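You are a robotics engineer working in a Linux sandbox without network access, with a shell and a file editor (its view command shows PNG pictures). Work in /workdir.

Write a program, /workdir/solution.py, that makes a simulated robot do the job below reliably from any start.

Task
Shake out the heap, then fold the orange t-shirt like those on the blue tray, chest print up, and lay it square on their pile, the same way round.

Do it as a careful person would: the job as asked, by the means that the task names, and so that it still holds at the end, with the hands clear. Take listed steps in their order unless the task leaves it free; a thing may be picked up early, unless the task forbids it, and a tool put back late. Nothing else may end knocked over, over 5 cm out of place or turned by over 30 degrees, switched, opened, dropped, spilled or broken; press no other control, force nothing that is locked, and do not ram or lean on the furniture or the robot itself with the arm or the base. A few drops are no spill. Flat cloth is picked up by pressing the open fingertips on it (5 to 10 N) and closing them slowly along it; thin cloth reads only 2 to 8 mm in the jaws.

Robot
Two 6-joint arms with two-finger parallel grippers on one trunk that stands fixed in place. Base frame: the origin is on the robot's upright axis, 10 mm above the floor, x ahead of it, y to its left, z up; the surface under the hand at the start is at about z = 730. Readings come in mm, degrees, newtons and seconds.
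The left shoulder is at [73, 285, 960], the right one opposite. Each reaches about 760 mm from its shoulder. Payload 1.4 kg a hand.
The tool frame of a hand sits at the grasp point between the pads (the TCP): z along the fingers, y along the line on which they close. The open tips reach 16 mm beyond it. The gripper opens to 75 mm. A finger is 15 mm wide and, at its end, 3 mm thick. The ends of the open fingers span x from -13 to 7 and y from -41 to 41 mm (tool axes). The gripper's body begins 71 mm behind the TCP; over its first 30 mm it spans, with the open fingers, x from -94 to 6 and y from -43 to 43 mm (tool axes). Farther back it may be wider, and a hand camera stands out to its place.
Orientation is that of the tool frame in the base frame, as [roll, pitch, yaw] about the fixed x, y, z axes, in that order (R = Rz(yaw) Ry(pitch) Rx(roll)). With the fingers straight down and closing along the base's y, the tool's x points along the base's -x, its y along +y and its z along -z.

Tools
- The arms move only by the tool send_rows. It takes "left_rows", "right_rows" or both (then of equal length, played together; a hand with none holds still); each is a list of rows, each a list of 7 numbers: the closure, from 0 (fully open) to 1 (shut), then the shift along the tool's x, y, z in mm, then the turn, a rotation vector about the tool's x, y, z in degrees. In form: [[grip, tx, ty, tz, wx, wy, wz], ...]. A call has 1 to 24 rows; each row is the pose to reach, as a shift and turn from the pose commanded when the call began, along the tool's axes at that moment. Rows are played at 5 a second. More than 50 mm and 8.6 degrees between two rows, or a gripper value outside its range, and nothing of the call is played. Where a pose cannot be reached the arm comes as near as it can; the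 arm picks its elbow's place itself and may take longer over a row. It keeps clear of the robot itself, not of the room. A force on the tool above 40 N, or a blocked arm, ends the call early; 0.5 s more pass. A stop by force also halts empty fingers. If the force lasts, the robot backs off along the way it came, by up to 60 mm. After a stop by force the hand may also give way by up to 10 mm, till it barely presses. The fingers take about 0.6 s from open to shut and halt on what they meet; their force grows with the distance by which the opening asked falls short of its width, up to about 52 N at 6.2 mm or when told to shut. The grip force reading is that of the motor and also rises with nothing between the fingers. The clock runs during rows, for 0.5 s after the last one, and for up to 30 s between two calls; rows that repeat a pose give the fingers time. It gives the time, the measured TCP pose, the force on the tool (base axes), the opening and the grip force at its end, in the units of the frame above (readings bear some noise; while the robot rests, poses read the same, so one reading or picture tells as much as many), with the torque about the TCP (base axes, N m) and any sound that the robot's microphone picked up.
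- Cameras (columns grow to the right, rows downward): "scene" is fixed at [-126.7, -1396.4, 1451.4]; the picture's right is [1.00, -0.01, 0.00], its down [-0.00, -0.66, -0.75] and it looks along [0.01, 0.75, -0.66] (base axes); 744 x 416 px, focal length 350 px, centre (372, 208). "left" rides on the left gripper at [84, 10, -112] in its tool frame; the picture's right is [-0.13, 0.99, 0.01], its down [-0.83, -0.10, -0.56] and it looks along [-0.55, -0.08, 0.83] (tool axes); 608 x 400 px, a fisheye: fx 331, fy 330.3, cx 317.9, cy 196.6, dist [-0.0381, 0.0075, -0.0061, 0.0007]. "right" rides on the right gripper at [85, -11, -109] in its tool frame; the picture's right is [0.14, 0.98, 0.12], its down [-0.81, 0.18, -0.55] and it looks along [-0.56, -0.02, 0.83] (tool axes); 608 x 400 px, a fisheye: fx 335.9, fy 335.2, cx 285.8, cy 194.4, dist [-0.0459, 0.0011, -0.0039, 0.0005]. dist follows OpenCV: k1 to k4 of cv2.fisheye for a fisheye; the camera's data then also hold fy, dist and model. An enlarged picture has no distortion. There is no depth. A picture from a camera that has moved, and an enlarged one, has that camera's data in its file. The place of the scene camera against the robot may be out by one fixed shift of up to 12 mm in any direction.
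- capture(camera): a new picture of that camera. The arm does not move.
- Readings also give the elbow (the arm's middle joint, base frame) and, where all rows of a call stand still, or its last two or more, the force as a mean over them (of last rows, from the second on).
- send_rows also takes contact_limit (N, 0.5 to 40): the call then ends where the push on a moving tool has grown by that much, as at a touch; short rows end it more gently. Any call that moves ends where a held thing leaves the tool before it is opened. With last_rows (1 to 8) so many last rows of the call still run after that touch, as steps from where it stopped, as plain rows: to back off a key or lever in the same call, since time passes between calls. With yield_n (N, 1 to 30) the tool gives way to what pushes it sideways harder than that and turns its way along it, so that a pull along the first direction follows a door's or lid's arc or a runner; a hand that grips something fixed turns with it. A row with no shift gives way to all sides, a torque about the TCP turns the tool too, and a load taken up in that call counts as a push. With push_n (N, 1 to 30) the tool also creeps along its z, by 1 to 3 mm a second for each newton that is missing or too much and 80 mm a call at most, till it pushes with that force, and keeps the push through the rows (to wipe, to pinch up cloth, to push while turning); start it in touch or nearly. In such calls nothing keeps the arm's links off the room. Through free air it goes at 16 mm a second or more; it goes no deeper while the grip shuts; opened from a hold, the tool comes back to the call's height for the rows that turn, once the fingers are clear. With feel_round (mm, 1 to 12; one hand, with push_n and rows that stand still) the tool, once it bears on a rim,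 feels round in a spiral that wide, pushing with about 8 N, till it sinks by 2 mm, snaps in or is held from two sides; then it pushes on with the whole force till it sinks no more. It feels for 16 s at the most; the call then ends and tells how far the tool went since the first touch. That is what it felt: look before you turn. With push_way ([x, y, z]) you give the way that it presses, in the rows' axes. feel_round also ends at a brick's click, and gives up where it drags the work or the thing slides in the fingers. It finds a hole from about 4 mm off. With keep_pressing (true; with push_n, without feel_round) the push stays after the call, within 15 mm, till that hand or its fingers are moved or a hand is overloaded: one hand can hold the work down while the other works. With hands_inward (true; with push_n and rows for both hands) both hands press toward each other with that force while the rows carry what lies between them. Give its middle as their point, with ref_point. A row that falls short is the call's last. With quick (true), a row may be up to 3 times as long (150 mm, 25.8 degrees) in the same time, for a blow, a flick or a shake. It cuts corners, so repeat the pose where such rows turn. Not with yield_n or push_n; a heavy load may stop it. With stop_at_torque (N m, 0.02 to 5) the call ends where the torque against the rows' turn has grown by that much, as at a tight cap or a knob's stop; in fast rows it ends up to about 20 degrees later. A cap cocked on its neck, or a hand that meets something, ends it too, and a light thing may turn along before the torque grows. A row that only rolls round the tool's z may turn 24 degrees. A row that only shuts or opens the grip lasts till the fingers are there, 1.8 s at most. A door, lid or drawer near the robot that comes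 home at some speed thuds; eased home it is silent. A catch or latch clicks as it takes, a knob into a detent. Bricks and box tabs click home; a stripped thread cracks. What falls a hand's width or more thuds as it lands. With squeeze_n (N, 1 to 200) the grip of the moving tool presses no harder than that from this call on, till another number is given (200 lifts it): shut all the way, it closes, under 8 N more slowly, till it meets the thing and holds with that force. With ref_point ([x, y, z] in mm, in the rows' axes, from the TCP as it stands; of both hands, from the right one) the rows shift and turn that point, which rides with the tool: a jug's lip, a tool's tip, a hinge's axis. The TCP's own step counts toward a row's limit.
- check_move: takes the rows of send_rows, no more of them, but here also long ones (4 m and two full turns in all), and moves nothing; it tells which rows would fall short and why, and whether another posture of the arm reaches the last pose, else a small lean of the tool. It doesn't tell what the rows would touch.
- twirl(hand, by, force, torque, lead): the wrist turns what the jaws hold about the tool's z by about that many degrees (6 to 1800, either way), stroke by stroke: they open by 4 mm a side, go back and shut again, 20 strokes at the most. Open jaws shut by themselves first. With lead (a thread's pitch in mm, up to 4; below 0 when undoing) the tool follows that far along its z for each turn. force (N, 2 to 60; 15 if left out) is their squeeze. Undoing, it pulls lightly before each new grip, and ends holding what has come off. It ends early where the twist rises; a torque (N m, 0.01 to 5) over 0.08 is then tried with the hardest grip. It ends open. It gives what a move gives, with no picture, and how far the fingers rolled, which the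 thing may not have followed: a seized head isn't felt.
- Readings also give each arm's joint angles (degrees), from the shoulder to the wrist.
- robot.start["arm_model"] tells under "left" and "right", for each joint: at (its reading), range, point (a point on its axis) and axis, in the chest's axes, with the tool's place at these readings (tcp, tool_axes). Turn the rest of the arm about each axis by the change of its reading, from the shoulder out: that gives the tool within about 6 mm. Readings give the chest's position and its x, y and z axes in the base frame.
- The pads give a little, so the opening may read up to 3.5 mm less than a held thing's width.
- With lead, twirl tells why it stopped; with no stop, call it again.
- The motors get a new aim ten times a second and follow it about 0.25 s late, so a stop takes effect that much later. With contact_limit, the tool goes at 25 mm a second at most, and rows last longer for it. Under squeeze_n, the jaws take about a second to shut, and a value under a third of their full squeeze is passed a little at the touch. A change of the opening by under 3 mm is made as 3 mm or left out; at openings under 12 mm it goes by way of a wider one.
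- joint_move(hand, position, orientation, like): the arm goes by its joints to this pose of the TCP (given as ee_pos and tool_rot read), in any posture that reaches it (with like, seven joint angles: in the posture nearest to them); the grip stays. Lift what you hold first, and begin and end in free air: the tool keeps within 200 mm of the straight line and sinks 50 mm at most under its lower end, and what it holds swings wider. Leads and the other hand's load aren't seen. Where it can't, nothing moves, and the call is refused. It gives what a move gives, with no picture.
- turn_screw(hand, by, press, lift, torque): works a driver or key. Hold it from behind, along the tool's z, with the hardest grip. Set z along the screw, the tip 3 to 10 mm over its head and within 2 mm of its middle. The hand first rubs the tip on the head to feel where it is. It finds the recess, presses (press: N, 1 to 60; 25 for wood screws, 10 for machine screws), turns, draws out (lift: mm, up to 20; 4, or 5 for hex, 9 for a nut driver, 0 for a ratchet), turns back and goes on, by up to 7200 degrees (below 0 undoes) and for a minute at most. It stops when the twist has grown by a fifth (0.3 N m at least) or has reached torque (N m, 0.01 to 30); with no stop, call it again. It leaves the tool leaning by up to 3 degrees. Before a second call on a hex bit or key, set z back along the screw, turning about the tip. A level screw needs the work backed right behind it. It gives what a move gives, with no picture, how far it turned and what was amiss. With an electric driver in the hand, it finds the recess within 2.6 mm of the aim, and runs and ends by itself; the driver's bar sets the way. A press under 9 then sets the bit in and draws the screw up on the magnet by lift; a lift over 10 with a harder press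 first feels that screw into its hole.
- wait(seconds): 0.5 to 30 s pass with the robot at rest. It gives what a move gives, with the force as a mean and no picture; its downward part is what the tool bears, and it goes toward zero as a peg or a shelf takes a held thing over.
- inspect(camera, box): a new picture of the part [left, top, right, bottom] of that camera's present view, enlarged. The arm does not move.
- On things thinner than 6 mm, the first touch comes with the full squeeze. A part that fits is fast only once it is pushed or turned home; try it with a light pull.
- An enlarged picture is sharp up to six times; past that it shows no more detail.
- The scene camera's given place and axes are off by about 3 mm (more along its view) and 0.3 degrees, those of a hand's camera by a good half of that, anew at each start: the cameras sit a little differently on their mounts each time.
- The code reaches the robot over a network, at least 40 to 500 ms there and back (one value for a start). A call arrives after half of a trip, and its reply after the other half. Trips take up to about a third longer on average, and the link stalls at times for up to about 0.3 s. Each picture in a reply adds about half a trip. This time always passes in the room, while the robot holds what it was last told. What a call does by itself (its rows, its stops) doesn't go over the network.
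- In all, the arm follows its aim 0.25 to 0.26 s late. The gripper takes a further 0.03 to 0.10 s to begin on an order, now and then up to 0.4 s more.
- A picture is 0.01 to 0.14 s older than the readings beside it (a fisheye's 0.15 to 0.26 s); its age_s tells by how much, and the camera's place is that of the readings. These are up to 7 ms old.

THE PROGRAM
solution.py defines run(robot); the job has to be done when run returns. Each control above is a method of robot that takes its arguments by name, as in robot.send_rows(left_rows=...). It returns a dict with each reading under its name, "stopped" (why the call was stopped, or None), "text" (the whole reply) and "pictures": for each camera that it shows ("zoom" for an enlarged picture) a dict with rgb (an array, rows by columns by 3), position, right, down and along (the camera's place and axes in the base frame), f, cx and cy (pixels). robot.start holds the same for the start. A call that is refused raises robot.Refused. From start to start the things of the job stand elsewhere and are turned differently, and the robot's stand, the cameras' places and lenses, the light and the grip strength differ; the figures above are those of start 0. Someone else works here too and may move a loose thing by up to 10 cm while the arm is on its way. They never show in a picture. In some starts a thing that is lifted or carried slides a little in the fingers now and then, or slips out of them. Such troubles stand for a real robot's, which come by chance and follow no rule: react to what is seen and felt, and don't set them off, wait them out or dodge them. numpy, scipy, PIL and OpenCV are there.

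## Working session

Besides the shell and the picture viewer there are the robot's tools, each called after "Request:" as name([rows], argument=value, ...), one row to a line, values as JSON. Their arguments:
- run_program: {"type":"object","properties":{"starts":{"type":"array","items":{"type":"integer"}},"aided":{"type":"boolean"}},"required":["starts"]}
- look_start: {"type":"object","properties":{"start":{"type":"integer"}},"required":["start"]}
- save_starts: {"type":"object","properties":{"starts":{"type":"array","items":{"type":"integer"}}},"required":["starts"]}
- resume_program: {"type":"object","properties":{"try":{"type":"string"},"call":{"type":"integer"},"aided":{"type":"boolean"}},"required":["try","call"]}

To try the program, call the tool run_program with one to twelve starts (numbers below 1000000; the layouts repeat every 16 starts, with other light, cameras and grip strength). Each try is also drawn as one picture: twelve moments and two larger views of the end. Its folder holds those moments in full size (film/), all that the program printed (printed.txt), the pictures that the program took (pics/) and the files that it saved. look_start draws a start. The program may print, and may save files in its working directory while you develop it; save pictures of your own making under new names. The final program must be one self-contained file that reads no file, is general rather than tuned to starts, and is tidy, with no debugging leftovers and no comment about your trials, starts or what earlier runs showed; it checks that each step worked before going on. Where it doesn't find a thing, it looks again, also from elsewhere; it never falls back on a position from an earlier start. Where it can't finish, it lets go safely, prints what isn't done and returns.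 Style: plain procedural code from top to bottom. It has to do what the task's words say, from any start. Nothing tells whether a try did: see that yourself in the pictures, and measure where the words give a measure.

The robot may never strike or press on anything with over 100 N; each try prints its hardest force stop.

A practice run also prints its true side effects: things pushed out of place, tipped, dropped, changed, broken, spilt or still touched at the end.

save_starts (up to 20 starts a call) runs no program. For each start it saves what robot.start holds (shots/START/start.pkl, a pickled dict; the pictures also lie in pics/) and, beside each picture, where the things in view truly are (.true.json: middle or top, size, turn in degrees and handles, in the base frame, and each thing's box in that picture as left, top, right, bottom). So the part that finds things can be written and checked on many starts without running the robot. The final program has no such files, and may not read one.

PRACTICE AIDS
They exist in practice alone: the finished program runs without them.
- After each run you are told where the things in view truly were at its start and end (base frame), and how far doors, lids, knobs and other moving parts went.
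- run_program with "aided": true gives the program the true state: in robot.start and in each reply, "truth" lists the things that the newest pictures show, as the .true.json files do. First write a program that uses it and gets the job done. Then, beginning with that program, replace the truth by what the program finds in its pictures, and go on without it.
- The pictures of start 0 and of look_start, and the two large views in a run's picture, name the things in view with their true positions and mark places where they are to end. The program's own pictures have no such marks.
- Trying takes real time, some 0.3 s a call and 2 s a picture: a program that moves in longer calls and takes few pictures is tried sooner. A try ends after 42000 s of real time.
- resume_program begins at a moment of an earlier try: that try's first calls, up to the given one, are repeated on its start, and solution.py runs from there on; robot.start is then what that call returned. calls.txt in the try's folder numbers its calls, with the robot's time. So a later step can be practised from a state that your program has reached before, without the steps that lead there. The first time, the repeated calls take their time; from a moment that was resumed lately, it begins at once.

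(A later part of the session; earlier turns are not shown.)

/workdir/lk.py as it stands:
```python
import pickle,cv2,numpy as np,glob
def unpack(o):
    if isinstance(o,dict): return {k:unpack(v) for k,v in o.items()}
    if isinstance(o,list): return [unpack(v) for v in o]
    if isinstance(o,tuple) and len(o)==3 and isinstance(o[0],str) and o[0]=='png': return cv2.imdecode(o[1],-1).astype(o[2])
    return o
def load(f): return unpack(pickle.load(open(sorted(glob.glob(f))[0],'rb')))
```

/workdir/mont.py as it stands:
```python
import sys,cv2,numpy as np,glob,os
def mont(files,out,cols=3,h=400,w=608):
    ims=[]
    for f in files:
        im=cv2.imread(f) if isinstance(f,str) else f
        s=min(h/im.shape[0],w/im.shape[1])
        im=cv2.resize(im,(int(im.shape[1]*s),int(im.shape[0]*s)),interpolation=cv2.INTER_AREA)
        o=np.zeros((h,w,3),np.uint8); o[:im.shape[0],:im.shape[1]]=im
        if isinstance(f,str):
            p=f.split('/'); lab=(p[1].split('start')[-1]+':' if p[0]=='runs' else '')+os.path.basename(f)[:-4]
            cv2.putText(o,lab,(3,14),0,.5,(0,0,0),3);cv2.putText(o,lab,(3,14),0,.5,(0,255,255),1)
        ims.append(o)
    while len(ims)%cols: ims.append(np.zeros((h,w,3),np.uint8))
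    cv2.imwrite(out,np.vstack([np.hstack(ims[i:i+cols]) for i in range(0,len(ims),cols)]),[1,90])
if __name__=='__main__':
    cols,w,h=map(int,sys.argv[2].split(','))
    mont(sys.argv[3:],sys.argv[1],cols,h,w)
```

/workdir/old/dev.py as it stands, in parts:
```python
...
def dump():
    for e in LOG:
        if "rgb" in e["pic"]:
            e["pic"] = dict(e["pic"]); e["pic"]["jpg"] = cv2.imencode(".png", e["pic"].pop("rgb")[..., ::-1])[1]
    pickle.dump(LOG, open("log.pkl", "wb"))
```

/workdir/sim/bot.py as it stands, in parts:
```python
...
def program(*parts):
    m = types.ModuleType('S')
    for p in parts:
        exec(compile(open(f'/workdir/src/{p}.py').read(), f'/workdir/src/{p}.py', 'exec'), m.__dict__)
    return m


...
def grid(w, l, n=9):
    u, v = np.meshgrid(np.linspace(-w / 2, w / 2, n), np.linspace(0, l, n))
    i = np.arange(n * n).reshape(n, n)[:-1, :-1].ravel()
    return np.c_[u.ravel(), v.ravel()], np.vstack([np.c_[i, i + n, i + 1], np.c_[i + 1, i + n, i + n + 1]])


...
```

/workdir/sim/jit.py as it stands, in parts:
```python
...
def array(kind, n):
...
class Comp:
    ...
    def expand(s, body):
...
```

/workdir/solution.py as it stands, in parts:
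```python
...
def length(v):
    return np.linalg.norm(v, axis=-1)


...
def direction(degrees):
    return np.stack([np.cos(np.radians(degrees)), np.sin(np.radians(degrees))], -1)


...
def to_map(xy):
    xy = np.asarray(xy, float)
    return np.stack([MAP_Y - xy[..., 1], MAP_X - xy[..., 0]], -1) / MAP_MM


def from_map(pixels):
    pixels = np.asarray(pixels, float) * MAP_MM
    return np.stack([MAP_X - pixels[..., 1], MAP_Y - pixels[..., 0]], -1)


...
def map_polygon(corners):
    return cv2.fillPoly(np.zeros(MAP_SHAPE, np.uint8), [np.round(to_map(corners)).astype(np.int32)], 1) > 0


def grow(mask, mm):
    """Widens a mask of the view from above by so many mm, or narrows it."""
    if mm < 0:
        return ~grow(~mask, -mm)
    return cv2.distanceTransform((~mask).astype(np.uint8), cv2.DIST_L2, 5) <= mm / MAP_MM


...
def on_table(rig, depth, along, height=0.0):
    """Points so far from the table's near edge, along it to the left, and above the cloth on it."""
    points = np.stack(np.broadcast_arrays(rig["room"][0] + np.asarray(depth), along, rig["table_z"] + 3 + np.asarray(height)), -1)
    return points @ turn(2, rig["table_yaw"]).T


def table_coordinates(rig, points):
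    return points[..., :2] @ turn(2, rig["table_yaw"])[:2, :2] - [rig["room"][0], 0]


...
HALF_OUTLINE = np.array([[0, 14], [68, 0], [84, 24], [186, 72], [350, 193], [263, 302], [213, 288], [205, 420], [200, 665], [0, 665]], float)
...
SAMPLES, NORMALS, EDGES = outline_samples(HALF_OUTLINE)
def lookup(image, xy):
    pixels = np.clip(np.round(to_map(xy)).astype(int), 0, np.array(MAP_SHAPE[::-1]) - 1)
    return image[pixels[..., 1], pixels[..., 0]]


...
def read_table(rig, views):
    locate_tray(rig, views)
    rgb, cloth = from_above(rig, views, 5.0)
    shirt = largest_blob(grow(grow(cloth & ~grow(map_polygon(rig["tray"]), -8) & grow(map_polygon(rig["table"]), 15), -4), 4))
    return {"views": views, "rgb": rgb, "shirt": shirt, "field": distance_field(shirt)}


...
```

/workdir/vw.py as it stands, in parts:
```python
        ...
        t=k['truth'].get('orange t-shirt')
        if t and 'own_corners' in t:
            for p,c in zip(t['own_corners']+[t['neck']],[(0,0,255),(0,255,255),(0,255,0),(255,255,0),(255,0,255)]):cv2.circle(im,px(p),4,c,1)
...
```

```bash
cd /workdir && export OMP_NUM_THREADS=1 && cat > t8.py <<'E'
# cache real sights after two-hand lays
from lk import *
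import solution as S,re,sys
out=[]
for d in sorted(glob.glob('runs/008_start*'))+['runs/006_start0','runs/006_start1']:
    rig=load(d+'/k00_rig.pkl');fs=sorted(glob.glob(d+'/k*.pkl'))
    for a,b,f in zip(fs,fs[1:],fs[2:]):
        if 'taut' in a and 'snap' in b and 'snap' not in f:
            k=load(f);r=dict(rig);s=S.read_table(r,k['views']);del s['views']
            if s['shirt'].sum()>9000:out.append((f[5:8]+':'+re.search(r'start(\d+)/k(\d+)',f).expand(r'\1:\2'),{k:v for k,v in r.items() if k!='reply'},s,k['truth']['orange t-shirt']))
pickle.dump(out,open('v/lays.pkl','wb'));print([(o[0],o[2]['shirt'].sum()*4//1000) for o in out])
E
python3 t8.py
cat > src/d2.py <<'E'


def flat_shirt_distances():
    """The distance outside the flat shirt's outline for every mm across from its middle and down from 300 mm above it."""
    mask = cv2.fillPoly(np.zeros((1300, 700), np.uint8), [(HALF_OUTLINE + [0, 300]).astype(np.int32)], 1)
    return cv2.distanceTransform(1 - mask, cv2.DIST_L2, 0) - cv2.distanceTransform(mask, cv2.DIST_L2, 0)


FLAT_SHIRT = flat_shirt_distances()
OUTLINE = np.vstack([SAMPLES[::2], SAMPLES[::-2] * [-1, 1]])


def outside_shirt(points, order=1):
    return ndimage.map_coordinates(FLAT_SHIRT, [points[..., 1] + 300, np.abs(points[..., 0])], order=order, mode="nearest")


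def put(pose, points):
    pose, points = np.asarray(pose)[..., None, :], np.atleast_2d(points)
    return pose[..., :2] + points[..., 1:] * direction(pose[..., 2]) + points[..., :1] * direction(pose[..., 2] + 90)


def unput(pose, xy):
    pose = np.asarray(pose)[..., None, :]
    return np.stack([((xy - pose[..., :2]) * direction(pose[..., 2] + angle)).sum(-1) for angle in (90, 0)], -1)


def rim_of(mask):
    return from_map(max(cv2.findContours(mask.astype(np.uint8), cv2.RETR_EXTERNAL, cv2.CHAIN_APPROX_NONE)[0], key=len)[:, 0])


def far_edge(rim):
    """Heading and distance of the long straight edge that faces away from the robot."""
    headings = np.arange(-30.0, 30.1, 1)
    reach = direction(headings) @ rim.T
    offsets = reach.max(1)[:, None] - np.arange(0, 70, 3)
    gaps = reach[:, None] - offsets[..., None]
    i, j = np.unravel_index(np.argmax((np.exp(-(gaps / 9) ** 2) - 0.5 * (gaps > 15)).sum(-1)), offsets.shape)
    return np.array([headings[i], offsets[i, j]])


def beyond(fold, xy):
    return xy @ direction(fold[0]) - fold[1]


def mirrored(fold, xy):
    return xy - 2 * beyond(fold, xy)[..., None] * direction(fold[0])


def folded(fold, xy):
    return xy - 2 * np.maximum(beyond(fold, xy), 0)[..., None] * direction(fold[0])


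def misfits(rig, sight, rim, pose, fold, outline, order=1):
    """How far the silhouette's rim lies from that of a shirt with one fold, and how far this sticks out of the silhouette."""
    halves = [outside_shirt(unput(pose, xy), order) for xy in (rim, mirrored(fold, rim))]
    off_rim = np.maximum(np.minimum(*halves), beyond(fold, rim))
    spots = table_coordinates(rig, folded(fold, put(pose, outline)))
    seen = np.maximum(spots, [8, rig["room"][2] + 8])
    pixels = to_map(on_table(rig, seen[..., 0], seen[..., 1]))
    sticking_out = ndimage.map_coordinates(sight["field"][..., 0], [pixels[..., 1], pixels[..., 0]], order=order, mode="nearest")
    return np.concatenate([off_rim, np.maximum(sticking_out - length(seen - spots), 0)], -1)


def fit_shirt(rig, sight):
    """The pose and the far fold with which the shirt explains the silhouette best, and the share of the rim that they explain."""
    rim = rim_of(sight["shirt"])[::5]
    rim = rim[lookup(grow(map_polygon(rig["table"]), -8), rim)]
    fold = far_edge(rim)
    along = rim @ direction(fold[0] + 90)
    turns, depths, shifts = (grid.ravel() for grid in np.meshgrid(fold[0] + np.arange(90, 271, 7.5), np.arange(-200, 241, 20), np.arange(-140, 141, 20)))
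    middles = np.outer(fold[1] - depths, direction(fold[0])) + np.outer((along.min() + along.max()) / 2 + shifts, direction(fold[0] + 90))
    poses = np.c_[middles - 320 * direction(turns), turns]
    costs = np.log1p((misfits(rig, sight, rim[::4], poses, fold, OUTLINE[::3], 0) / 20) ** 2).sum(-1)
    fits = []
    for _ in range(6):
        start = poses[np.argmin(costs)]
        costs[length((poses - start) * [1, 1, 5]) < 90] = np.inf
        fits.append(optimize.least_squares(lambda x: misfits(rig, sight, rim, x[:3], x[3:], OUTLINE), np.r_[start, fold],
                                           x_scale=[5, 5, 1, 1, 5], loss="cauchy", f_scale=10, max_nfev=25, diff_step=1e-4))
    fits.sort(key=lambda fit: fit.cost)
    return fits
E
cat > t9.py <<'E'
import sys,pickle,time,numpy as np,cv2,types
from scipy import optimize
from mont import mont
S=types.ModuleType('S');S.optimize=optimize
for p in 'a_arm b_see c_hand d_find d2'.split():exec(open(f'src/{p}.py').read(),S.__dict__)
np.set_printoptions(precision=0,suppress=True,linewidth=200)
ims=[]
for name,rig,s,t in pickle.load(open('v/lays.pkl','rb')):
    t0=time.time();fits=S.fit_shirt(rig,s);f=fits[0];x=f.x
    own=np.array(t['own_corners']+[t['neck']])[:,:2]
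    def err(x):return min((S.length(S.folded(x[3:],S.put(x[:3],np.array([[-200,665],[200,665],[350,193],[-350,193],[0,14]])*[m,1]))-own) for m in(1,-1)),key=sum)
    print(name,round(time.time()-t0,1),'share',round((abs(f.fun[:-len(S.OUTLINE)])<14).mean(),2),err(x),[(round(g.cost/len(g.fun)),int(err(g.x).mean())) for g in fits])
    im=s['rgb'][...,::-1].copy()
    cv2.polylines(im,[S.to_map(S.folded(x[3:],S.put(x[:3],S.OUTLINE))).astype(np.int32)],True,(0,255,0))
    for p,c in zip(own,[(0,0,255),(0,255,255),(0,255,0),(255,255,0),(255,0,255)]):cv2.circle(im,S.to_map(p).astype(int),4,c,1)
    im=im[130:480,240:700].copy();cv2.putText(im,name,(3,14),0,.6,(0,255,255),1);ims.append(im)
mont(ims,'v/m.jpg',5,266,350)
E
python3 t9.py
```

```text
[('008:0:05', np.int64(177)), ('008:1:05', np.int64(164)), ('008:1:09', np.int64(133)), ('008:1:13', np.int64(213)), ('008:3:05', np.int64(195)), ('008:3:08', np.int64(170)), ('008:3:12', np.int64(170)), ('008:3:15', np.int64(161)), ('008:4:06', np.int64(147)), ('008:4:10', np.int64(124)), ('008:4:13', np.int64(144)), ('008:6:06', np.int64(136)), ('008:6:09', np.int64(153)), ('008:9:05', np.int64(187)), ('008:9:11', np.int64(185)), ('006:0:08', np.int64(150)), ('006:1:08', np.int64(222))]
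008:0:05 0.3 share 0.96 [ 22.  34.  35. 132.  15.] [(5, 47), (5, 70), (5, 69), (13, 373), (13, 310), (13, 327)]
008:1:05 0.3 share 0.81 [589. 492. 539.  94. 536.] [(37, 450), (37, 450), (43, 116), (43, 112), (43, 106), (45, 453)]
008:1:09 0.3 share 0.56 [426. 818. 172. 480. 491.] [(58, 477), (58, 477), (62, 488), (62, 489), (65, 124), (66, 126)]
008:1:13 0.3 share 0.86 [66. 87. 24. 39.  8.] [(11, 44), (11, 44), (23, 118), (23, 118), (26, 230), (30, 446)]
008:3:05 0.3 share 0.85 [10. 63. 37. 37. 21.] [(18, 33), (18, 33), (18, 33), (31, 142), (34, 217), (34, 227)]
008:3:08 0.3 share 0.43 [628. 383.  84. 167. 374.] [(72, 327), (72, 241), (73, 344), (74, 363), (74, 324), (77, 365)]
008:3:12 0.3 share 0.65 [505. 334.  31. 431. 221.] [(38, 304), (38, 319), (39, 283), (40, 51), (41, 466), (43, 68)]
008:3:15 0.3 share 0.59 [533. 382. 371. 416. 331.] [(63, 406), (64, 413), (64, 414), (71, 248), (72, 396), (77, 347)]
008:4:06 0.3 share 0.66 [186.  77.  53. 199.  52.] [(62, 113), (62, 113), (62, 115), (71, 367), (77, 441), (77, 441)]
008:4:10 0.3 share 0.55 [182. 164. 202. 121. 154.] [(64, 164), (64, 164), (68, 157), (70, 89), (78, 394), (84, 437)]
008:4:13 0.3 share 0.57 [583. 868.  20. 286. 490.] [(55, 449), (57, 64), (57, 64), (57, 61), (60, 452), (70, 395)]
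008:6:06 0.3 share 0.47 [752. 502. 462. 318. 627.] [(48, 532), (48, 532), (48, 534), (65, 127), (65, 127), (66, 126)]
008:6:09 0.3 share 0.8 [ 50.  61. 203.  46.  43.] [(29, 80), (29, 80), (29, 80), (53, 513), (53, 515), (57, 495)]
008:9:05 0.3 share 0.75 [157.  20.  18.  36.  30.] [(30, 52), (30, 52), (42, 416), (43, 181), (43, 188), (44, 157)]
008:9:11 0.4 share 0.66 [126.  50.  34.  31.  32.] [(36, 54), (36, 54), (46, 134), (47, 165), (49, 430), (50, 191)]
006:0:08 0.4 share 0.9 [183.  45.  32. 295.  82.] [(14, 127), (14, 127), (14, 127), (14, 127), (48, 481), (49, 502)]
006:1:08 0.5 share 0.67 [499. 686. 190. 513. 571.] [(32, 491), (33, 447), (34, 99), (34, 98), (36, 506), (38, 401)]
```

View /workdir/v/m.jpg

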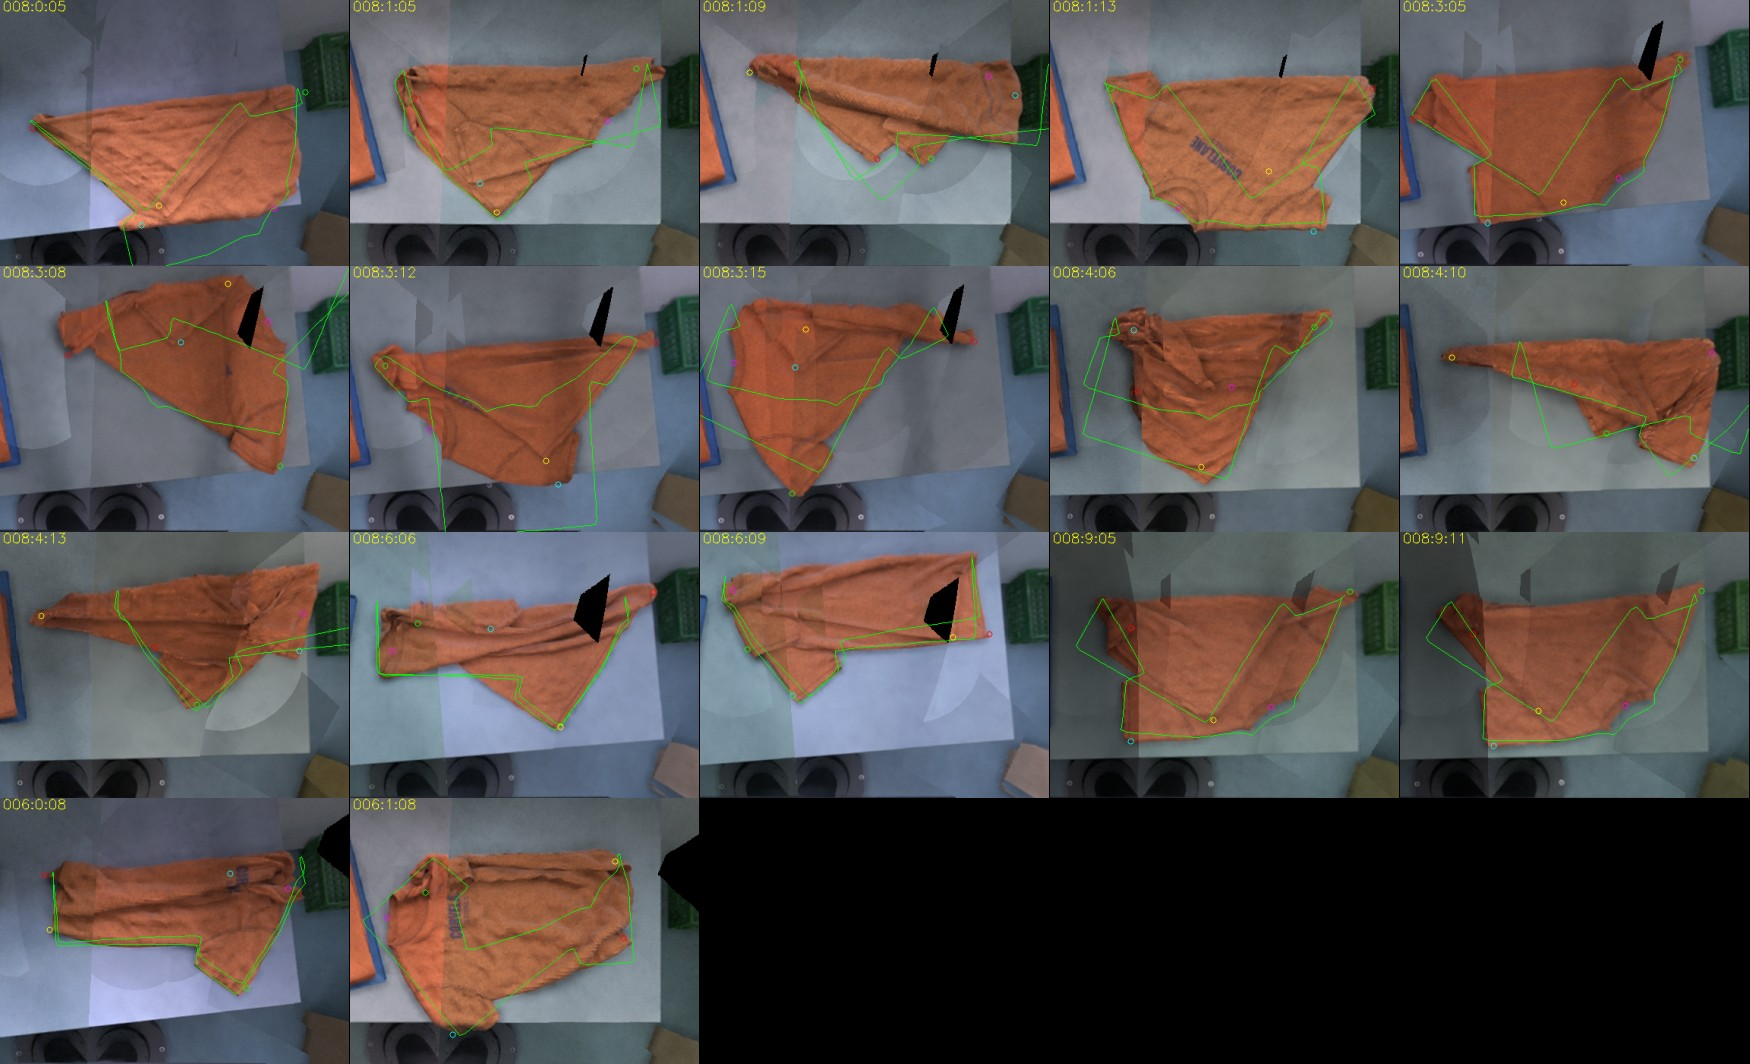

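```bash
cd /workdir && wc -l src/*.py && cat src/a_arm.py
```

```text
  249 src/a_arm.py
  241 src/b_see.py
  124 src/c_hand.py
   81 src/d2.py
  165 src/d_find.py
  125 src/dev.py
  202 src/e3.py
   48 src/e3a.py
   22 src/e4.py
   95 src/e_unfold.py
  120 src/f_fold.py
   86 src/g_main.py
 1558 total
import itertools

import numpy as np
import cv2
from scipy import linalg, ndimage
from scipy.spatial.transform import Rotation

HANDS = ("left", "right")
MIRROR = np.array([-1, 1, 1, 1, -1, -1])

# Arm geometry in mm and degrees, joint stiffness in N m per radian.
FOOT = {"left": np.array([60.0, 300.0, 960.0]), "right": np.array([60.0, -300.0, 960.0])}
FEET = np.array([FOOT[hand] for hand in HANDS])
SHOULDER, UPPER, FORE, FORE_BEND, WRIST, FINGER, TCP_OFFSET = 20.0, 264.0, 252.2, 13.77, 74.1, 166.2, 44.3
Q_MIN = np.array([-140.0, -88.0, 25.0, -88.0, -88.0, -118.0])
Q_MAX = np.array([140.0, 118.0, 165.0, 88.0, 88.0, 118.0])
STIFFNESS = np.array([80.0, 80.0, 80.0, 10.0, 10.0, 10.0])
LINK_MASS = np.array([0.0, 1.3, 0.9, 0.45, 0.35, 0.6])
TIP = np.array([3.0, 0.0, 16.0])
HAND_CORNERS = np.array([[102, 0, -95], [102, 0, -128], [-94, 60, -71], [-94, -60, -71], [6, 60, -71], [6, -60, -71]], float)
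HAND_BALLS = np.array([[-5, 0, -10, 28], [-35, 0, -55, 45], [-44, 30, -95, 52], [-44, -30, -95, 52], [-60, 0, -165, 60],
                       [84, 0, -110, 28], [30, 0, -115, 20]], float)
TRUNK = (178.0, 490.0, 858.0)
FINGERS_DOWN = np.diag([-1.0, 1.0, -1.0])


class Trouble(Exception):
    """A step could not be carried out as planned."""


# ---------------------------------------------------------------- geometry

def unit(v):
    v = np.asarray(v, float)
    return v / np.maximum(np.linalg.norm(v, axis=-1, keepdims=True), 1e-9)


def length(v):
    return np.linalg.norm(v, axis=-1)


def heading(v):
    return np.degrees(np.arctan2(v[..., 1], v[..., 0]))


def direction(degrees):
    return np.stack([np.cos(np.radians(degrees)), np.sin(np.radians(degrees))], -1)


def wrap(degrees, period=360.0):
    return (degrees + period / 2) % period - period / 2


def turn(axis, degrees):
    """Rotation matrices about the axis x (0), y (1) or z (2)."""
    a = np.radians(np.asarray(degrees, float))
    i, j = (axis + 1) % 3, (axis + 2) % 3
    R = np.zeros(a.shape + (3, 3))
    R[..., axis, axis] = 1
    R[..., i, i] = R[..., j, j] = np.cos(a)
    R[..., j, i] = np.sin(a)
    R[..., i, j] = -np.sin(a)
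    return R


def attitude(yaw, tilt, side=0.0):
    """Tool axes for pinching a ridge that runs toward yaw; the fingers lean along it by tilt and to its left by side."""
    return turn(2, yaw) @ turn(1, -np.asarray(tilt, float)) @ turn(0, side) @ FINGERS_DOWN


def forward(hand, q):
    """TCP position, tool axes, and a point on and the direction of each joint axis."""
    A = turn(2, q[..., 0])
    upper, fore, B = (A @ turn(1, q[..., 1:last].sum(-1) - bend) for last, bend in ((2, 0), (3, FORE_BEND), (4, 0)))
    R = B @ turn(0, -q[..., 4]) @ turn(2, q[..., 5])
    none = np.zeros(A.shape[:-1])
    links = np.stack([none, SHOULDER * A[..., 0], UPPER * upper[..., 2], FORE * fore[..., 2], WRIST * B[..., 2], none], -2)
    points = FOOT[hand] + np.cumsum(links, -2)
    axes = np.stack([A[..., 2], A[..., 1], A[..., 1], A[..., 1], -B[..., 0], R[..., 2]], -2)
    return points[..., 5, :] + R @ [TCP_OFFSET, 0, FINGER], R, points, axes


def inverse(hand, p, R):
    """Joint angles for TCP poses; beyond the arm's length the elbow's angle falls below its range."""
    w = p - R @ [TCP_OFFSET, 0, FINGER] - FOOT[hand]
    q1 = heading(w)
    local = turn(2, -q1) @ R
    q5 = np.degrees(np.arcsin(np.clip(local[..., 1, 2], -1, 1)))
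    lean = wrap(np.degrees(np.arctan2(local[..., 0, 2], local[..., 2, 2])) - 110) + 110
    r = length(w[..., :2]) - SHOULDER - WRIST * np.sin(np.radians(lean))
    h = w[..., 2] - WRIST * np.cos(np.radians(lean))
    span = np.hypot(r, h)
    bend = np.arccos(np.clip((span ** 2 - UPPER ** 2 - FORE ** 2) / (2 * UPPER * FORE), -1, 1))
    q2 = np.degrees(np.arctan2(r, h) - np.arctan2(FORE * np.sin(bend), UPPER + FORE * np.cos(bend)))
    q3 = np.degrees(bend) + FORE_BEND - np.maximum(span - UPPER - FORE, 0)
    q6 = heading((turn(0, q5) @ turn(1, -lean) @ local)[..., :, 0])
    return np.stack([q1, q2, q3, lean - q2 - q3, q5, q6], -1)


def gravity_torque(R, points, axes):
    middles = np.array([points[0], points[1:3].mean(0), points[2:4].mean(0), points[4] + 40 * axes[4],
                        points[4] + 30 * R[:, 2], points[4] + R @ [5, 0, 85]])
    weights = np.outer(LINK_MASS, [0, 0, -9.81e-3])
    moments = np.cross(middles[None] - points[:, None], weights[None]) * np.triu(np.ones((6, 6)))[..., None]
    return (moments.sum(1) * axes).sum(1)


def joint_error(errors, torque):
    """True minus read joint angles: offsets, sag under gravity, and play in the wrist."""
    return errors[:6] + errors[6:12] * torque + np.eye(6)[4] * errors[12] * np.tanh(torque[4] / 0.05)


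def foot_turn(errors):
    return turn(0, errors[16]) @ turn(1, errors[17])


def true_pose(rig, hand, q):
    """Where the fingertips and the tool's axes truly are when the motors read q."""
    errors = rig["errors"][hand]
    p, R = forward(hand, q + joint_error(errors, gravity_torque(*forward(hand, q)[1:])))[:2]
    T = foot_turn(errors)
    return FOOT[hand] + errors[13:16] + T @ (p + R @ TIP - FOOT[hand]), T @ R


def true_joints(rig, hand, tip, R):
    errors = rig["errors"][hand]
    T = foot_turn(errors)
    return inverse(hand, (tip - R @ TIP - FOOT[hand] - errors[13:16]) @ T + FOOT[hand], T.T @ R)


def motor_joints(rig, hand, tip, R, force=(0.0, 0.0, 0.0)):
    """The angles to command so that the fingertips are at tip and exert this force."""
    q = true_joints(rig, hand, np.asarray(tip, float), R)
    p, R, points, axes = forward(hand, q)
    torque = np.cross(axes, p + R @ TIP - points) @ force / 1000
    q = q - joint_error(rig["errors"][hand], gravity_torque(R, points, axes)) + np.degrees(torque / STIFFNESS)
    return np.clip(q, Q_MIN + 0.5, Q_MAX - 0.5)


def arm_balls(hand, q):
    p, R, points, _ = forward(hand, q)
    arm = np.linspace(points[..., 2, :], points[..., 3, :], 4, axis=-2)
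    return np.concatenate([p[..., None, :] + HAND_BALLS[:, :3] @ np.swapaxes(R, -1, -2), arm], -2)


def gaps_between_arms(q_left, q_right):
    radii = np.r_[HAND_BALLS[:, 3], 55, 40, 40, 50]
    gaps = length(arm_balls("left", q_left)[..., None, :] - arm_balls("right", q_right)[..., None, :, :]) - radii
    return gaps.min(-1) - radii


def margins(rig, hands, tips, angles):
    """The distances to the joints' limits (degrees), and to the end of the reach, the table, the trunk and the other arm (mm)."""
    found, joints = [], []
    for i, hand in enumerate(hands):
        tip, R = tips[..., i, :], attitude(*np.moveaxis(angles[..., i, :], -1, 0))
        joints.append(true_joints(rig, hand, tip, R))
        bend = joints[-1][..., 2:3] - FORE_BEND
        slack = UPPER + FORE - np.sqrt(UPPER ** 2 + FORE ** 2 + 2 * UPPER * FORE * np.cos(np.radians(bend)))
        q = joints[-1] - rig["errors"][hand][:6]
        x, y, z = np.moveaxis(tip[..., None] + R @ (HAND_CORNERS - TIP).T, -2, 0)
        found += [np.where(bend > 0, slack, bend) - 2, np.delete(q - Q_MIN, 2, -1), Q_MAX - q, z - rig["table_z"] - 5,
                  np.max([x - TRUNK[0], np.abs(y) - TRUNK[1], z - TRUNK[2]], 0)]
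    if len(hands) == 2:
        found.append(gaps_between_arms(*joints) / 2)
    return np.concatenate(found, -1)


# ---------------------------------------------------------------- moving

def read_pose(reply, hand):
    R = Rotation.from_euler("xyz", reply[hand + "_tool_rot"], degrees=True).as_matrix()
    return np.array(reply[hand + "_ee_pos"], float), R


def read_joints(rig, hand):
    return inverse(hand, *read_pose(rig["reply"], hand))


def fingertips(rig, hand):
    return true_pose(rig, hand, read_joints(rig, hand))[0]


def step_size(hand, a, b):
    """The step between two sets of joint angles, as a share of the longest ordinary row."""
    (pa, Ra), (pb, Rb) = forward(hand, a)[:2], forward(hand, b)[:2]
    return max(length(pa - pb) / 49, np.degrees(Rotation.from_matrix(Ra.T @ Rb).magnitude()) / 8.4, np.abs(a - b).max() / 15)


def play(rig, plans):
    """Plays rows of six joint angles and a closure, for one hand or both."""
    count = max(len(plan) for plan in plans.values())
    plans = {hand: np.array([rig["aim"][hand], *plan, *[plan[-1]] * (count - len(plan))]) for hand, plan in plans.items()}
    sizes = [max(step_size(hand, plan[i], plan[i + 1]) for hand, plan in plans.items()) for i in range(count)]
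    times = []
    for i in range(count):
        parts = 1
        while any(step_size(hand, a, b) > 2.95 for hand, plan in plans.items() for a, b in itertools.pairwise(np.linspace(*plan[i:i + 2], parts + 1))):
            parts += 1
        times += list(np.linspace(i, i + 1, parts + 1)[1:])
    for first in range(0, len(times), 24):
        rows = {}
        for hand, plan in plans.items():
            p0, R0 = forward(hand, rig["aim"][hand])[:2]
            rows[hand + "_rows"] = []
            for row in np.stack([np.interp(times[first:first + 24], range(count + 1), column) for column in plan.T], 1):
                p, R = forward(hand, row)[:2]
                spin = Rotation.from_matrix(R0.T @ R).as_rotvec(degrees=True)
                rows[hand + "_rows"].append(np.r_[np.clip(row[6], 0, 1), (p - p0) @ R0, spin].tolist())
                rig["aim"][hand] = row
        rig["reply"] = rig["robot"].send_rows(quick=bool(max(sizes) > 1), **rows)
        if rig["reply"]["stopped"] or "out of reach" in rig["reply"]["text"]:
            for hand in plans:
                rig["aim"][hand] = np.r_[read_joints(rig, hand), rig["aim"][hand][6]]
            raise Trouble(f"a move ended early ({rig['reply']['stopped'] or 'it fell short'})")


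def joint_path(hand, start, goal, pace=1.6):
    steps = np.linspace(start[:6], goal[:6], 9)
    count = int(8 * max(step_size(hand, a, b) for a, b in zip(steps, steps[1:])) / pace) + 1
    count = max(count, int(np.abs(goal[:6] - start[:6]).max() / 20) + 1)
    return [np.r_[q, goal[6]] for q in np.linspace(start[:6], goal[:6], count + 1)[1:]]


def go(rig, goals, rest=0):
    """Moves the joints straight to their goals (six angles and a closure for each hand)."""
    plans = {hand: joint_path(hand, rig["aim"][hand], np.asarray(goal, float)) for hand, goal in goals.items()}
    play(rig, {hand: plan + plan[-1:] * rest for hand, plan in plans.items()})


def plan_attitudes(rig, hands, path, wish, firmness):
    """Yaw, tilt and side along a path that keep all margins, change smoothly and stay near the wish; and their cost."""
    count = 3 * len(hands)
    steps = np.kron(np.diff(np.eye(len(path)), axis=0), np.eye(count))
    smooth, pull = 0.03 * steps.T @ steps, firmness.ravel() ** 2
    nudges = np.eye(count + 1, count, -1).reshape(count + 1, 1, -1, 3) * 0.3
    angles, outward = wish.copy(), path - [FOOT[hand] for hand in hands]
    leans = np.arange(0.0, 140, 5)
    wrists = np.stack([-outward[..., 2], length(outward[..., :2])], -1)[..., None, :] - (WRIST + FINGER) * direction(leans)
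    needed = leans[np.argmin(np.maximum(length(wrists), 510), -1)][..., None]
    angles[..., 1:] = np.where(needed > 0, needed * direction(heading(outward) - wish[..., 0]), wish[..., 1:])
    for stride in np.geomspace(25, 1, 22):
        lacks = 2 * np.logaddexp(0, (6 - margins(rig, hands, path, angles + nudges)) / 2)
        J = np.moveaxis(lacks[1:] - lacks[0], 0, 1) / 0.3
        slope = pull * (angles - wish).ravel() + smooth @ angles.ravel() + (J @ lacks[0][..., None]).ravel()
        curvature = np.diag(pull + 0.003) + smooth + linalg.block_diag(*(J @ np.swapaxes(J, 1, 2)))
        step = np.linalg.solve(curvature, -slope).reshape(angles.shape)
        angles += step / np.maximum(length(step) / stride, 1)[..., None]
    return angles, pull @ (angles - wish).ravel() ** 2 + angles.ravel() @ smooth @ angles.ravel() + (lacks[0] ** 2).sum()
```

```bash
cd /workdir && cat src/b_see.py
```

```text
# ---------------------------------------------------------------- cameras

# Postures of the right arm for looking; the left arm takes their mirror images.
SURVEY = np.array([[0, -10, 88, 85, 0, 0], [0, 0, 65, 86, -20, -100], [15, 15, 50, 86, 10, -100], [-10, 25, 50, 80, 0, -90],
                   [15, 35, 55, 80, 0, -45], [10, 40, 50, 50, 10, -20], [-20, 15, 90, 60, 0, 30], [-20, 15, 50, 86, 0, 90],
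                   [5, 15, 50, 86, 0, 100], [0, 0, 65, 86, 20, 100]], float)
# The view from above: x at its top, y at its left, mm a pixel, rows and columns.
MAP_X, MAP_Y, MAP_MM, MAP_SHAPE = 1100.0, 720.0, 2.0, (520, 740)
# Expected size of an arm's errors: joint offsets, sag, play, shift and lean of its foot, turn and shift of its camera.
ARM_GUESS = np.r_[np.zeros(6), 0, 0.06, 0.03, 0.35, 0, 0, 0.2, 0, 0, 0, 0, -0.4, np.zeros(6)]
ARM_SPREAD = np.r_[0.5, 0.6, 0.6, 3, 2, 2.5, 0.01, 0.05, 0.05, 0.5, 0.7, 0.01, 0.3, 14, 8, 5, 0.3, 0.4, 0.2, 0.2, 0.2, 2, 2, 2]


def project(cam, points):
    """Pixels of points in the base frame."""
    d = np.asarray(points, float) - cam["position"]
    x, y, z = d @ cam["right"], d @ cam["down"], d @ cam["along"]
    if cam.get("model") == "fisheye":
        r = np.hypot(x, y) + 1e-9
        t = np.minimum(np.arctan2(r, z), 1.5)
        scale = t * np.polyval([*cam["dist"][::-1], 1], t * t) / r
    else:
        scale = 1 / np.maximum(z, 1e-3)
    return np.stack([cam["cx"] + cam["f"] * x * scale, cam["cy"] + cam.get("fy", cam["f"]) * y * scale], -1)


def sample(image, pixels, how=cv2.INTER_LINEAR):
    return cv2.remap(image, np.clip(pixels, -9, 9999).astype(np.float32), None, how)


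def orangeness(rgb):
    level = rgb.astype(np.float32) + 4
    rest = level[..., 1:].mean(-1)
    return (level[..., 0] - rest) / (level[..., 0] + rest)


def take_view(rig, hand, box=None):
    """A picture of a hand's camera, with the arm's posture and the pixels that its shut fingers leave free."""
    if box is None:
        cam = rig["robot"].capture(camera=hand)["pictures"][hand]
    else:
        cam = rig["robot"].inspect(camera=hand, box=[int(v) for v in box])["pictures"]["zoom"]
    p, R = read_pose(rig["reply"], hand)
    free = np.ones(cam["rgb"].shape[:2], np.uint8)
    for part in ([[8, -5, 22], [8, 5, 22], [8, 38, -71], [8, -38, -71]], [[10, -62, -62], [10, 62, -62], [10, 62, -150], [10, -62, -150]]):
        corners = p + np.array(part, float) @ R.T
        rim = np.vstack([np.linspace(a, b, 12) for a, b in zip(corners, np.roll(corners, -1, 0))])
        cv2.fillPoly(free, [np.clip(project(cam, rim), -9999, 9999).astype(np.int32)], 0)
    if box is None:
        v, u = np.indices(free.shape)
        free[np.hypot(u - cam["cx"], v - cam["cy"]) > 0.98 * cam["f"]] = 0
    free[[0, 1, -2, -1]] = free[:, [0, 1, -2, -1]] = 0
    q = read_joints(rig, hand)
    return {"hand": hand, "cam": cam, "q": q, "read": (p, R), "torque": gravity_torque(*forward(hand, q)[1:]), "free": free}


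def true_camera(view, errors):
    """The camera's data corrected for the arm's errors."""
    hand, cam, (p0, R0) = view["hand"], dict(view["cam"]), view["read"]
    p, R = forward(hand, view["q"] + joint_error(errors, view["torque"]))[:2]
    T = foot_turn(errors)
    cam["turn"] = T @ R @ turn(0, errors[18]) @ turn(1, errors[19]) @ turn(2, errors[20]) @ R0.T
    cam["position"] = FOOT[hand] + errors[13:16] + T @ (p - FOOT[hand] + R @ ((cam["position"] - p0) @ R0 + errors[21:24]))
    for axis in ("right", "down", "along"):
        cam[axis] = cam["turn"] @ cam[axis]
    return cam


def to_map(xy):
    xy = np.asarray(xy, float)
    return np.stack([MAP_Y - xy[..., 1], MAP_X - xy[..., 0]], -1) / MAP_MM


def from_map(pixels):
    pixels = np.asarray(pixels, float) * MAP_MM
    return np.stack([MAP_X - pixels[..., 1], MAP_Y - pixels[..., 0]], -1)


def at_height(xy, z):
    xy = np.asarray(xy, float)[..., :2]
    return np.concatenate([xy, np.broadcast_to(z, xy.shape[:-1])[..., None]], -1)


MAP_POINTS = from_map(np.stack(np.indices(MAP_SHAPE)[::-1], -1))


def map_polygon(corners):
    return cv2.fillPoly(np.zeros(MAP_SHAPE, np.uint8), [np.round(to_map(corners)).astype(np.int32)], 1) > 0


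def grow(mask, mm):
    """Widens a mask of the view from above by so many mm, or narrows it."""
    if mm < 0:
        return ~grow(~mask, -mm)
    return cv2.distanceTransform((~mask).astype(np.uint8), cv2.DIST_L2, 5) <= mm / MAP_MM


def largest_blob(mask):
    labels, count = ndimage.label(mask)
    return labels == 1 + np.argmax(np.bincount(labels.ravel(), minlength=2)[1:]) if count else mask


# ---------------------------------------------------------------- calibration on the table's and the tray's edges

def room_corners(room):
    near, far, right, left, yaw, z, _, tray_x, tray_y, tray_yaw, tray_width, tray_length, rim = room
    table = np.array([[near, right, z], [near, left, z], [far, left, z], [far, right, z]]) @ turn(2, yaw).T
    tray = np.array([[-1, -1, 0], [-1, 1, 0], [1, 1, 0], [1, -1, 0]]) * [tray_length / 2, tray_width / 2, 0]
    return table, tray @ turn(2, tray_yaw).T + [tray_x, tray_y, z + rim]


def room_lines(room):
    """The table's three free edges, the foot and top of its upstand, and the tray's four rims."""
    table, tray = room_corners(room)
    ends = np.vstack([table, table + [0, 0, room[6]], tray])
    return ends[[[0, 1], [1, 2], [3, 0], [2, 3], [6, 7], [8, 9], [9, 10], [10, 11], [11, 8]]]


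def find_line(view, cam, kind, ends, window):
    """Two viewing rays on the straight edge that lies within so many pixels of where it is expected."""
    first, last = unit(ends - cam["position"])
    normal = unit(np.cross(last, first))
    span = np.arccos(first @ last)
    angles = np.arange(0.06 * span, 0.94 * span, 1 / cam["f"])
    along = np.outer(np.cos(angles), first) + np.outer(np.sin(angles), np.cross(first, normal))
    if len(along) < 45:
        return None
    seen = np.flatnonzero(sample(view["free"], project(cam, cam["position"] + along)[None], cv2.INTER_NEAREST))
    if len(seen) < 45:
        return None
    along = along[seen[0]:seen[-1] + 1]
    bins = min(24, len(along) // 8)
    along = along[:len(along) // bins * bins]
    across = np.arange(-window - 2, window + 3)
    pixels = project(cam, cam["position"] + along + across[:, None, None] / cam["f"] * normal)
    usable = sample(view["free" if kind > 4 else "bare"], pixels, cv2.INTER_NEAREST)
    slope = (np.gradient(sample(view["log"], pixels), axis=0) * usable[..., None]).reshape(len(across), bins, -1, 3).mean(2)
    if kind < 3:
        edge = np.sqrt(slope.mean(-1) ** 2 + 4 * slope.var(-1)) / 0.02
    elif kind < 5:
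        edge = slope.mean(-1) / (0.1 if kind == 4 else -0.1)
    else:
        outside = np.roll(sample(view["bare"], pixels, cv2.INTER_NEAREST), -3, 0).reshape(len(across), bins, -1).mean(2)
        edge = slope @ [10, 14, -20] * outside
    edge = np.maximum(edge, 0) / (1 + np.abs(edge))
    shifts = np.arange(-window, window + 0.01, max(0.25, window / 30))
    shares = (np.arange(bins) + 0.5) / bins
    score = sum(np.interp(shifts[:, None] * (1 - s) + shifts * s, across, edge[:, j]) for j, s in enumerate(shares))
    score *= len(along) / len(seen) / bins
    i, j = np.unravel_index(np.argmax(score * (1 - 0.15 * (shifts[:, None] ** 2 + shifts ** 2) / max(window, 12) ** 2)), score.shape)
    if score[i, j] < 0.2:
        return None
    return unit(along[[0, -1]] + np.outer(shifts[[i, j]] / cam["f"], normal)) @ cam["turn"]


def line_misses(values, found):
    """How far, in pixels, the edges found lie from those of the model, and how far the model moves the hands."""
    lines, misses = room_lines(values[:13]), []
    errors = dict(zip(HANDS, values[13:].reshape(2, -1)))
    for view, kinds, rays in found:
        cam = true_camera(view, errors[view["hand"]])
        normals = unit(np.cross(lines[kinds, 0] - cam["position"], lines[kinds, 1] - cam["position"]))
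        misses.append(cam["f"] * (rays @ cam["turn"].T * normals).sum(1))
    upright = np.array([0.0, 0, 100, 80, 0, 0])
    for hand in HANDS:
        p, R = forward(hand, upright)[:2]
        misses.append((true_pose({"errors": errors}, hand, upright)[0] - p - R @ TIP) / 7)
    return np.concatenate(misses)


def find_tray(views, z):
    """Middle, yaw, width and length of the blue rim round something orange, or None."""
    guesses = []
    for view in views:
        pixels = project(view["cam"], at_height(MAP_POINTS, z + 10))
        rgb, free = sample(view["cam"]["rgb"], pixels), sample(view["free"], pixels, cv2.INTER_NEAREST) > 0
        level = np.log(cv2.blur(rgb, (3, 3)) + 6.0)
        blueness, cloth = level @ [-0.6, -0.4, 1.0], orangeness(rgb) > 0.2
        near_cloth = grow(cloth, 70) & ~cloth & free
        if near_cloth.sum() < 500:
            continue
        blue = (blueness > np.percentile(blueness[near_cloth], 30) + 0.3) & grow(cloth, 45) & free & ~cloth
        labels, _ = ndimage.label(grow(grow(grow(blue | cloth, 6), -24), 18))
        votes = np.bincount(labels[blue], minlength=2)[1:]
        blob = labels == 1 + np.argmax(votes)
        if votes.max() < 300:
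            continue
        middle, sides, angle = cv2.minAreaRect(MAP_POINTS[blob].astype(np.float32))
        yaw = wrap(angle + (0 if sides[0] > sides[1] else 90), 180)
        hidden = (grow(blob, 12) & ~blob & ~free).sum() / max((grow(blob, 12) & ~blob).sum(), 1)
        if hidden < 0.3 and 1.1 < max(sides) / min(sides) < 1.5 and length(view["cam"]["position"][:2] - middle) < 450:
            guesses.append([*middle, yaw, min(sides), max(sides)])
    return np.median(guesses, 0) if guesses else None


def calibrate(rig, views):
    """Fits the table, the tray and both arms' errors to the edges in the views; tells whether they fit."""
    tray = find_tray(views, 735.0)
    if tray is None:
        return False
    for view in views:
        view["log"] = np.log(cv2.GaussianBlur(view["cam"]["rgb"].astype(np.float32), (0, 0), 0.7) + 25)
        view["bare"] = view["free"] * cv2.erode((orangeness(view["cam"]["rgb"]) < 0.15).astype(np.uint8), np.ones((5, 5)))
    guess = np.r_[240, 1045, -600, 600, 0, 735, 70, tray, 10, ARM_GUESS, ARM_GUESS]
    spread = np.r_[30, 30, 30, 30, 5, 15, 10, 30, 30, 5, 20, 20, 2, ARM_SPREAD, ARM_SPREAD]
    values = guess.copy()
    for window in (45, 40, 30, 16, 8, 5, 3):
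        found = []
        for view in views:
            cam = true_camera(view, values[13:].reshape(2, -1)[HANDS.index(view["hand"])])
            lines = [(kind, find_line(view, cam, kind, ends, window)) for kind, ends in enumerate(room_lines(values[:13]))]
            lines = [line for line in lines if line[1] is not None]
            if lines:
                found.append((view, np.repeat([kind for kind, _ in lines], 2), np.vstack([rays for _, rays in lines])))
        misses = line_misses(values, found)
        J = np.stack([(line_misses(values + 0.01 * nudge, found) - misses) / 0.01 for nudge in np.diag(spread)], 1)
        step = np.zeros(len(values))
        for _ in range(15):
            weights = np.r_[1 / (max(window / 8, 0.6) ** 2 + (misses + J @ step)[:-6] ** 2), np.ones(6)]
            step = np.linalg.solve(J.T * weights @ J + np.eye(len(values)), -J.T @ (weights * misses) - (values - guess) / spread)
        values += step * spread
    misses = np.abs(line_misses(values, found))
    rig["errors"] = dict(zip(HANDS, values[13:].reshape(2, -1)))
    table, tray = room_corners(values[:13])
    rig.update(room=values[:13], table=table[:, :2], tray=tray[:, :2], table_z=values[5], table_yaw=values[4])
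    rig["fit"] = (len(misses), np.median(misses), (misses < 1).sum())
    return (misses < 1).sum() > 6 * len(views)


def survey(rig):
    """Looks at the table from many postures and calibrates on it."""
    for nudge in (0, 8, -8):
        views = []
        for q in SURVEY + [-abs(nudge), 0, 0, 0, nudge, 0]:
            go(rig, {"left": np.r_[q * MIRROR, 1], "right": np.r_[q, 1]}, rest=1)
            views += [take_view(rig, hand) for hand in HANDS]
        if calibrate(rig, views):
            return views
    raise Trouble("the table and the blue tray were not found")
```

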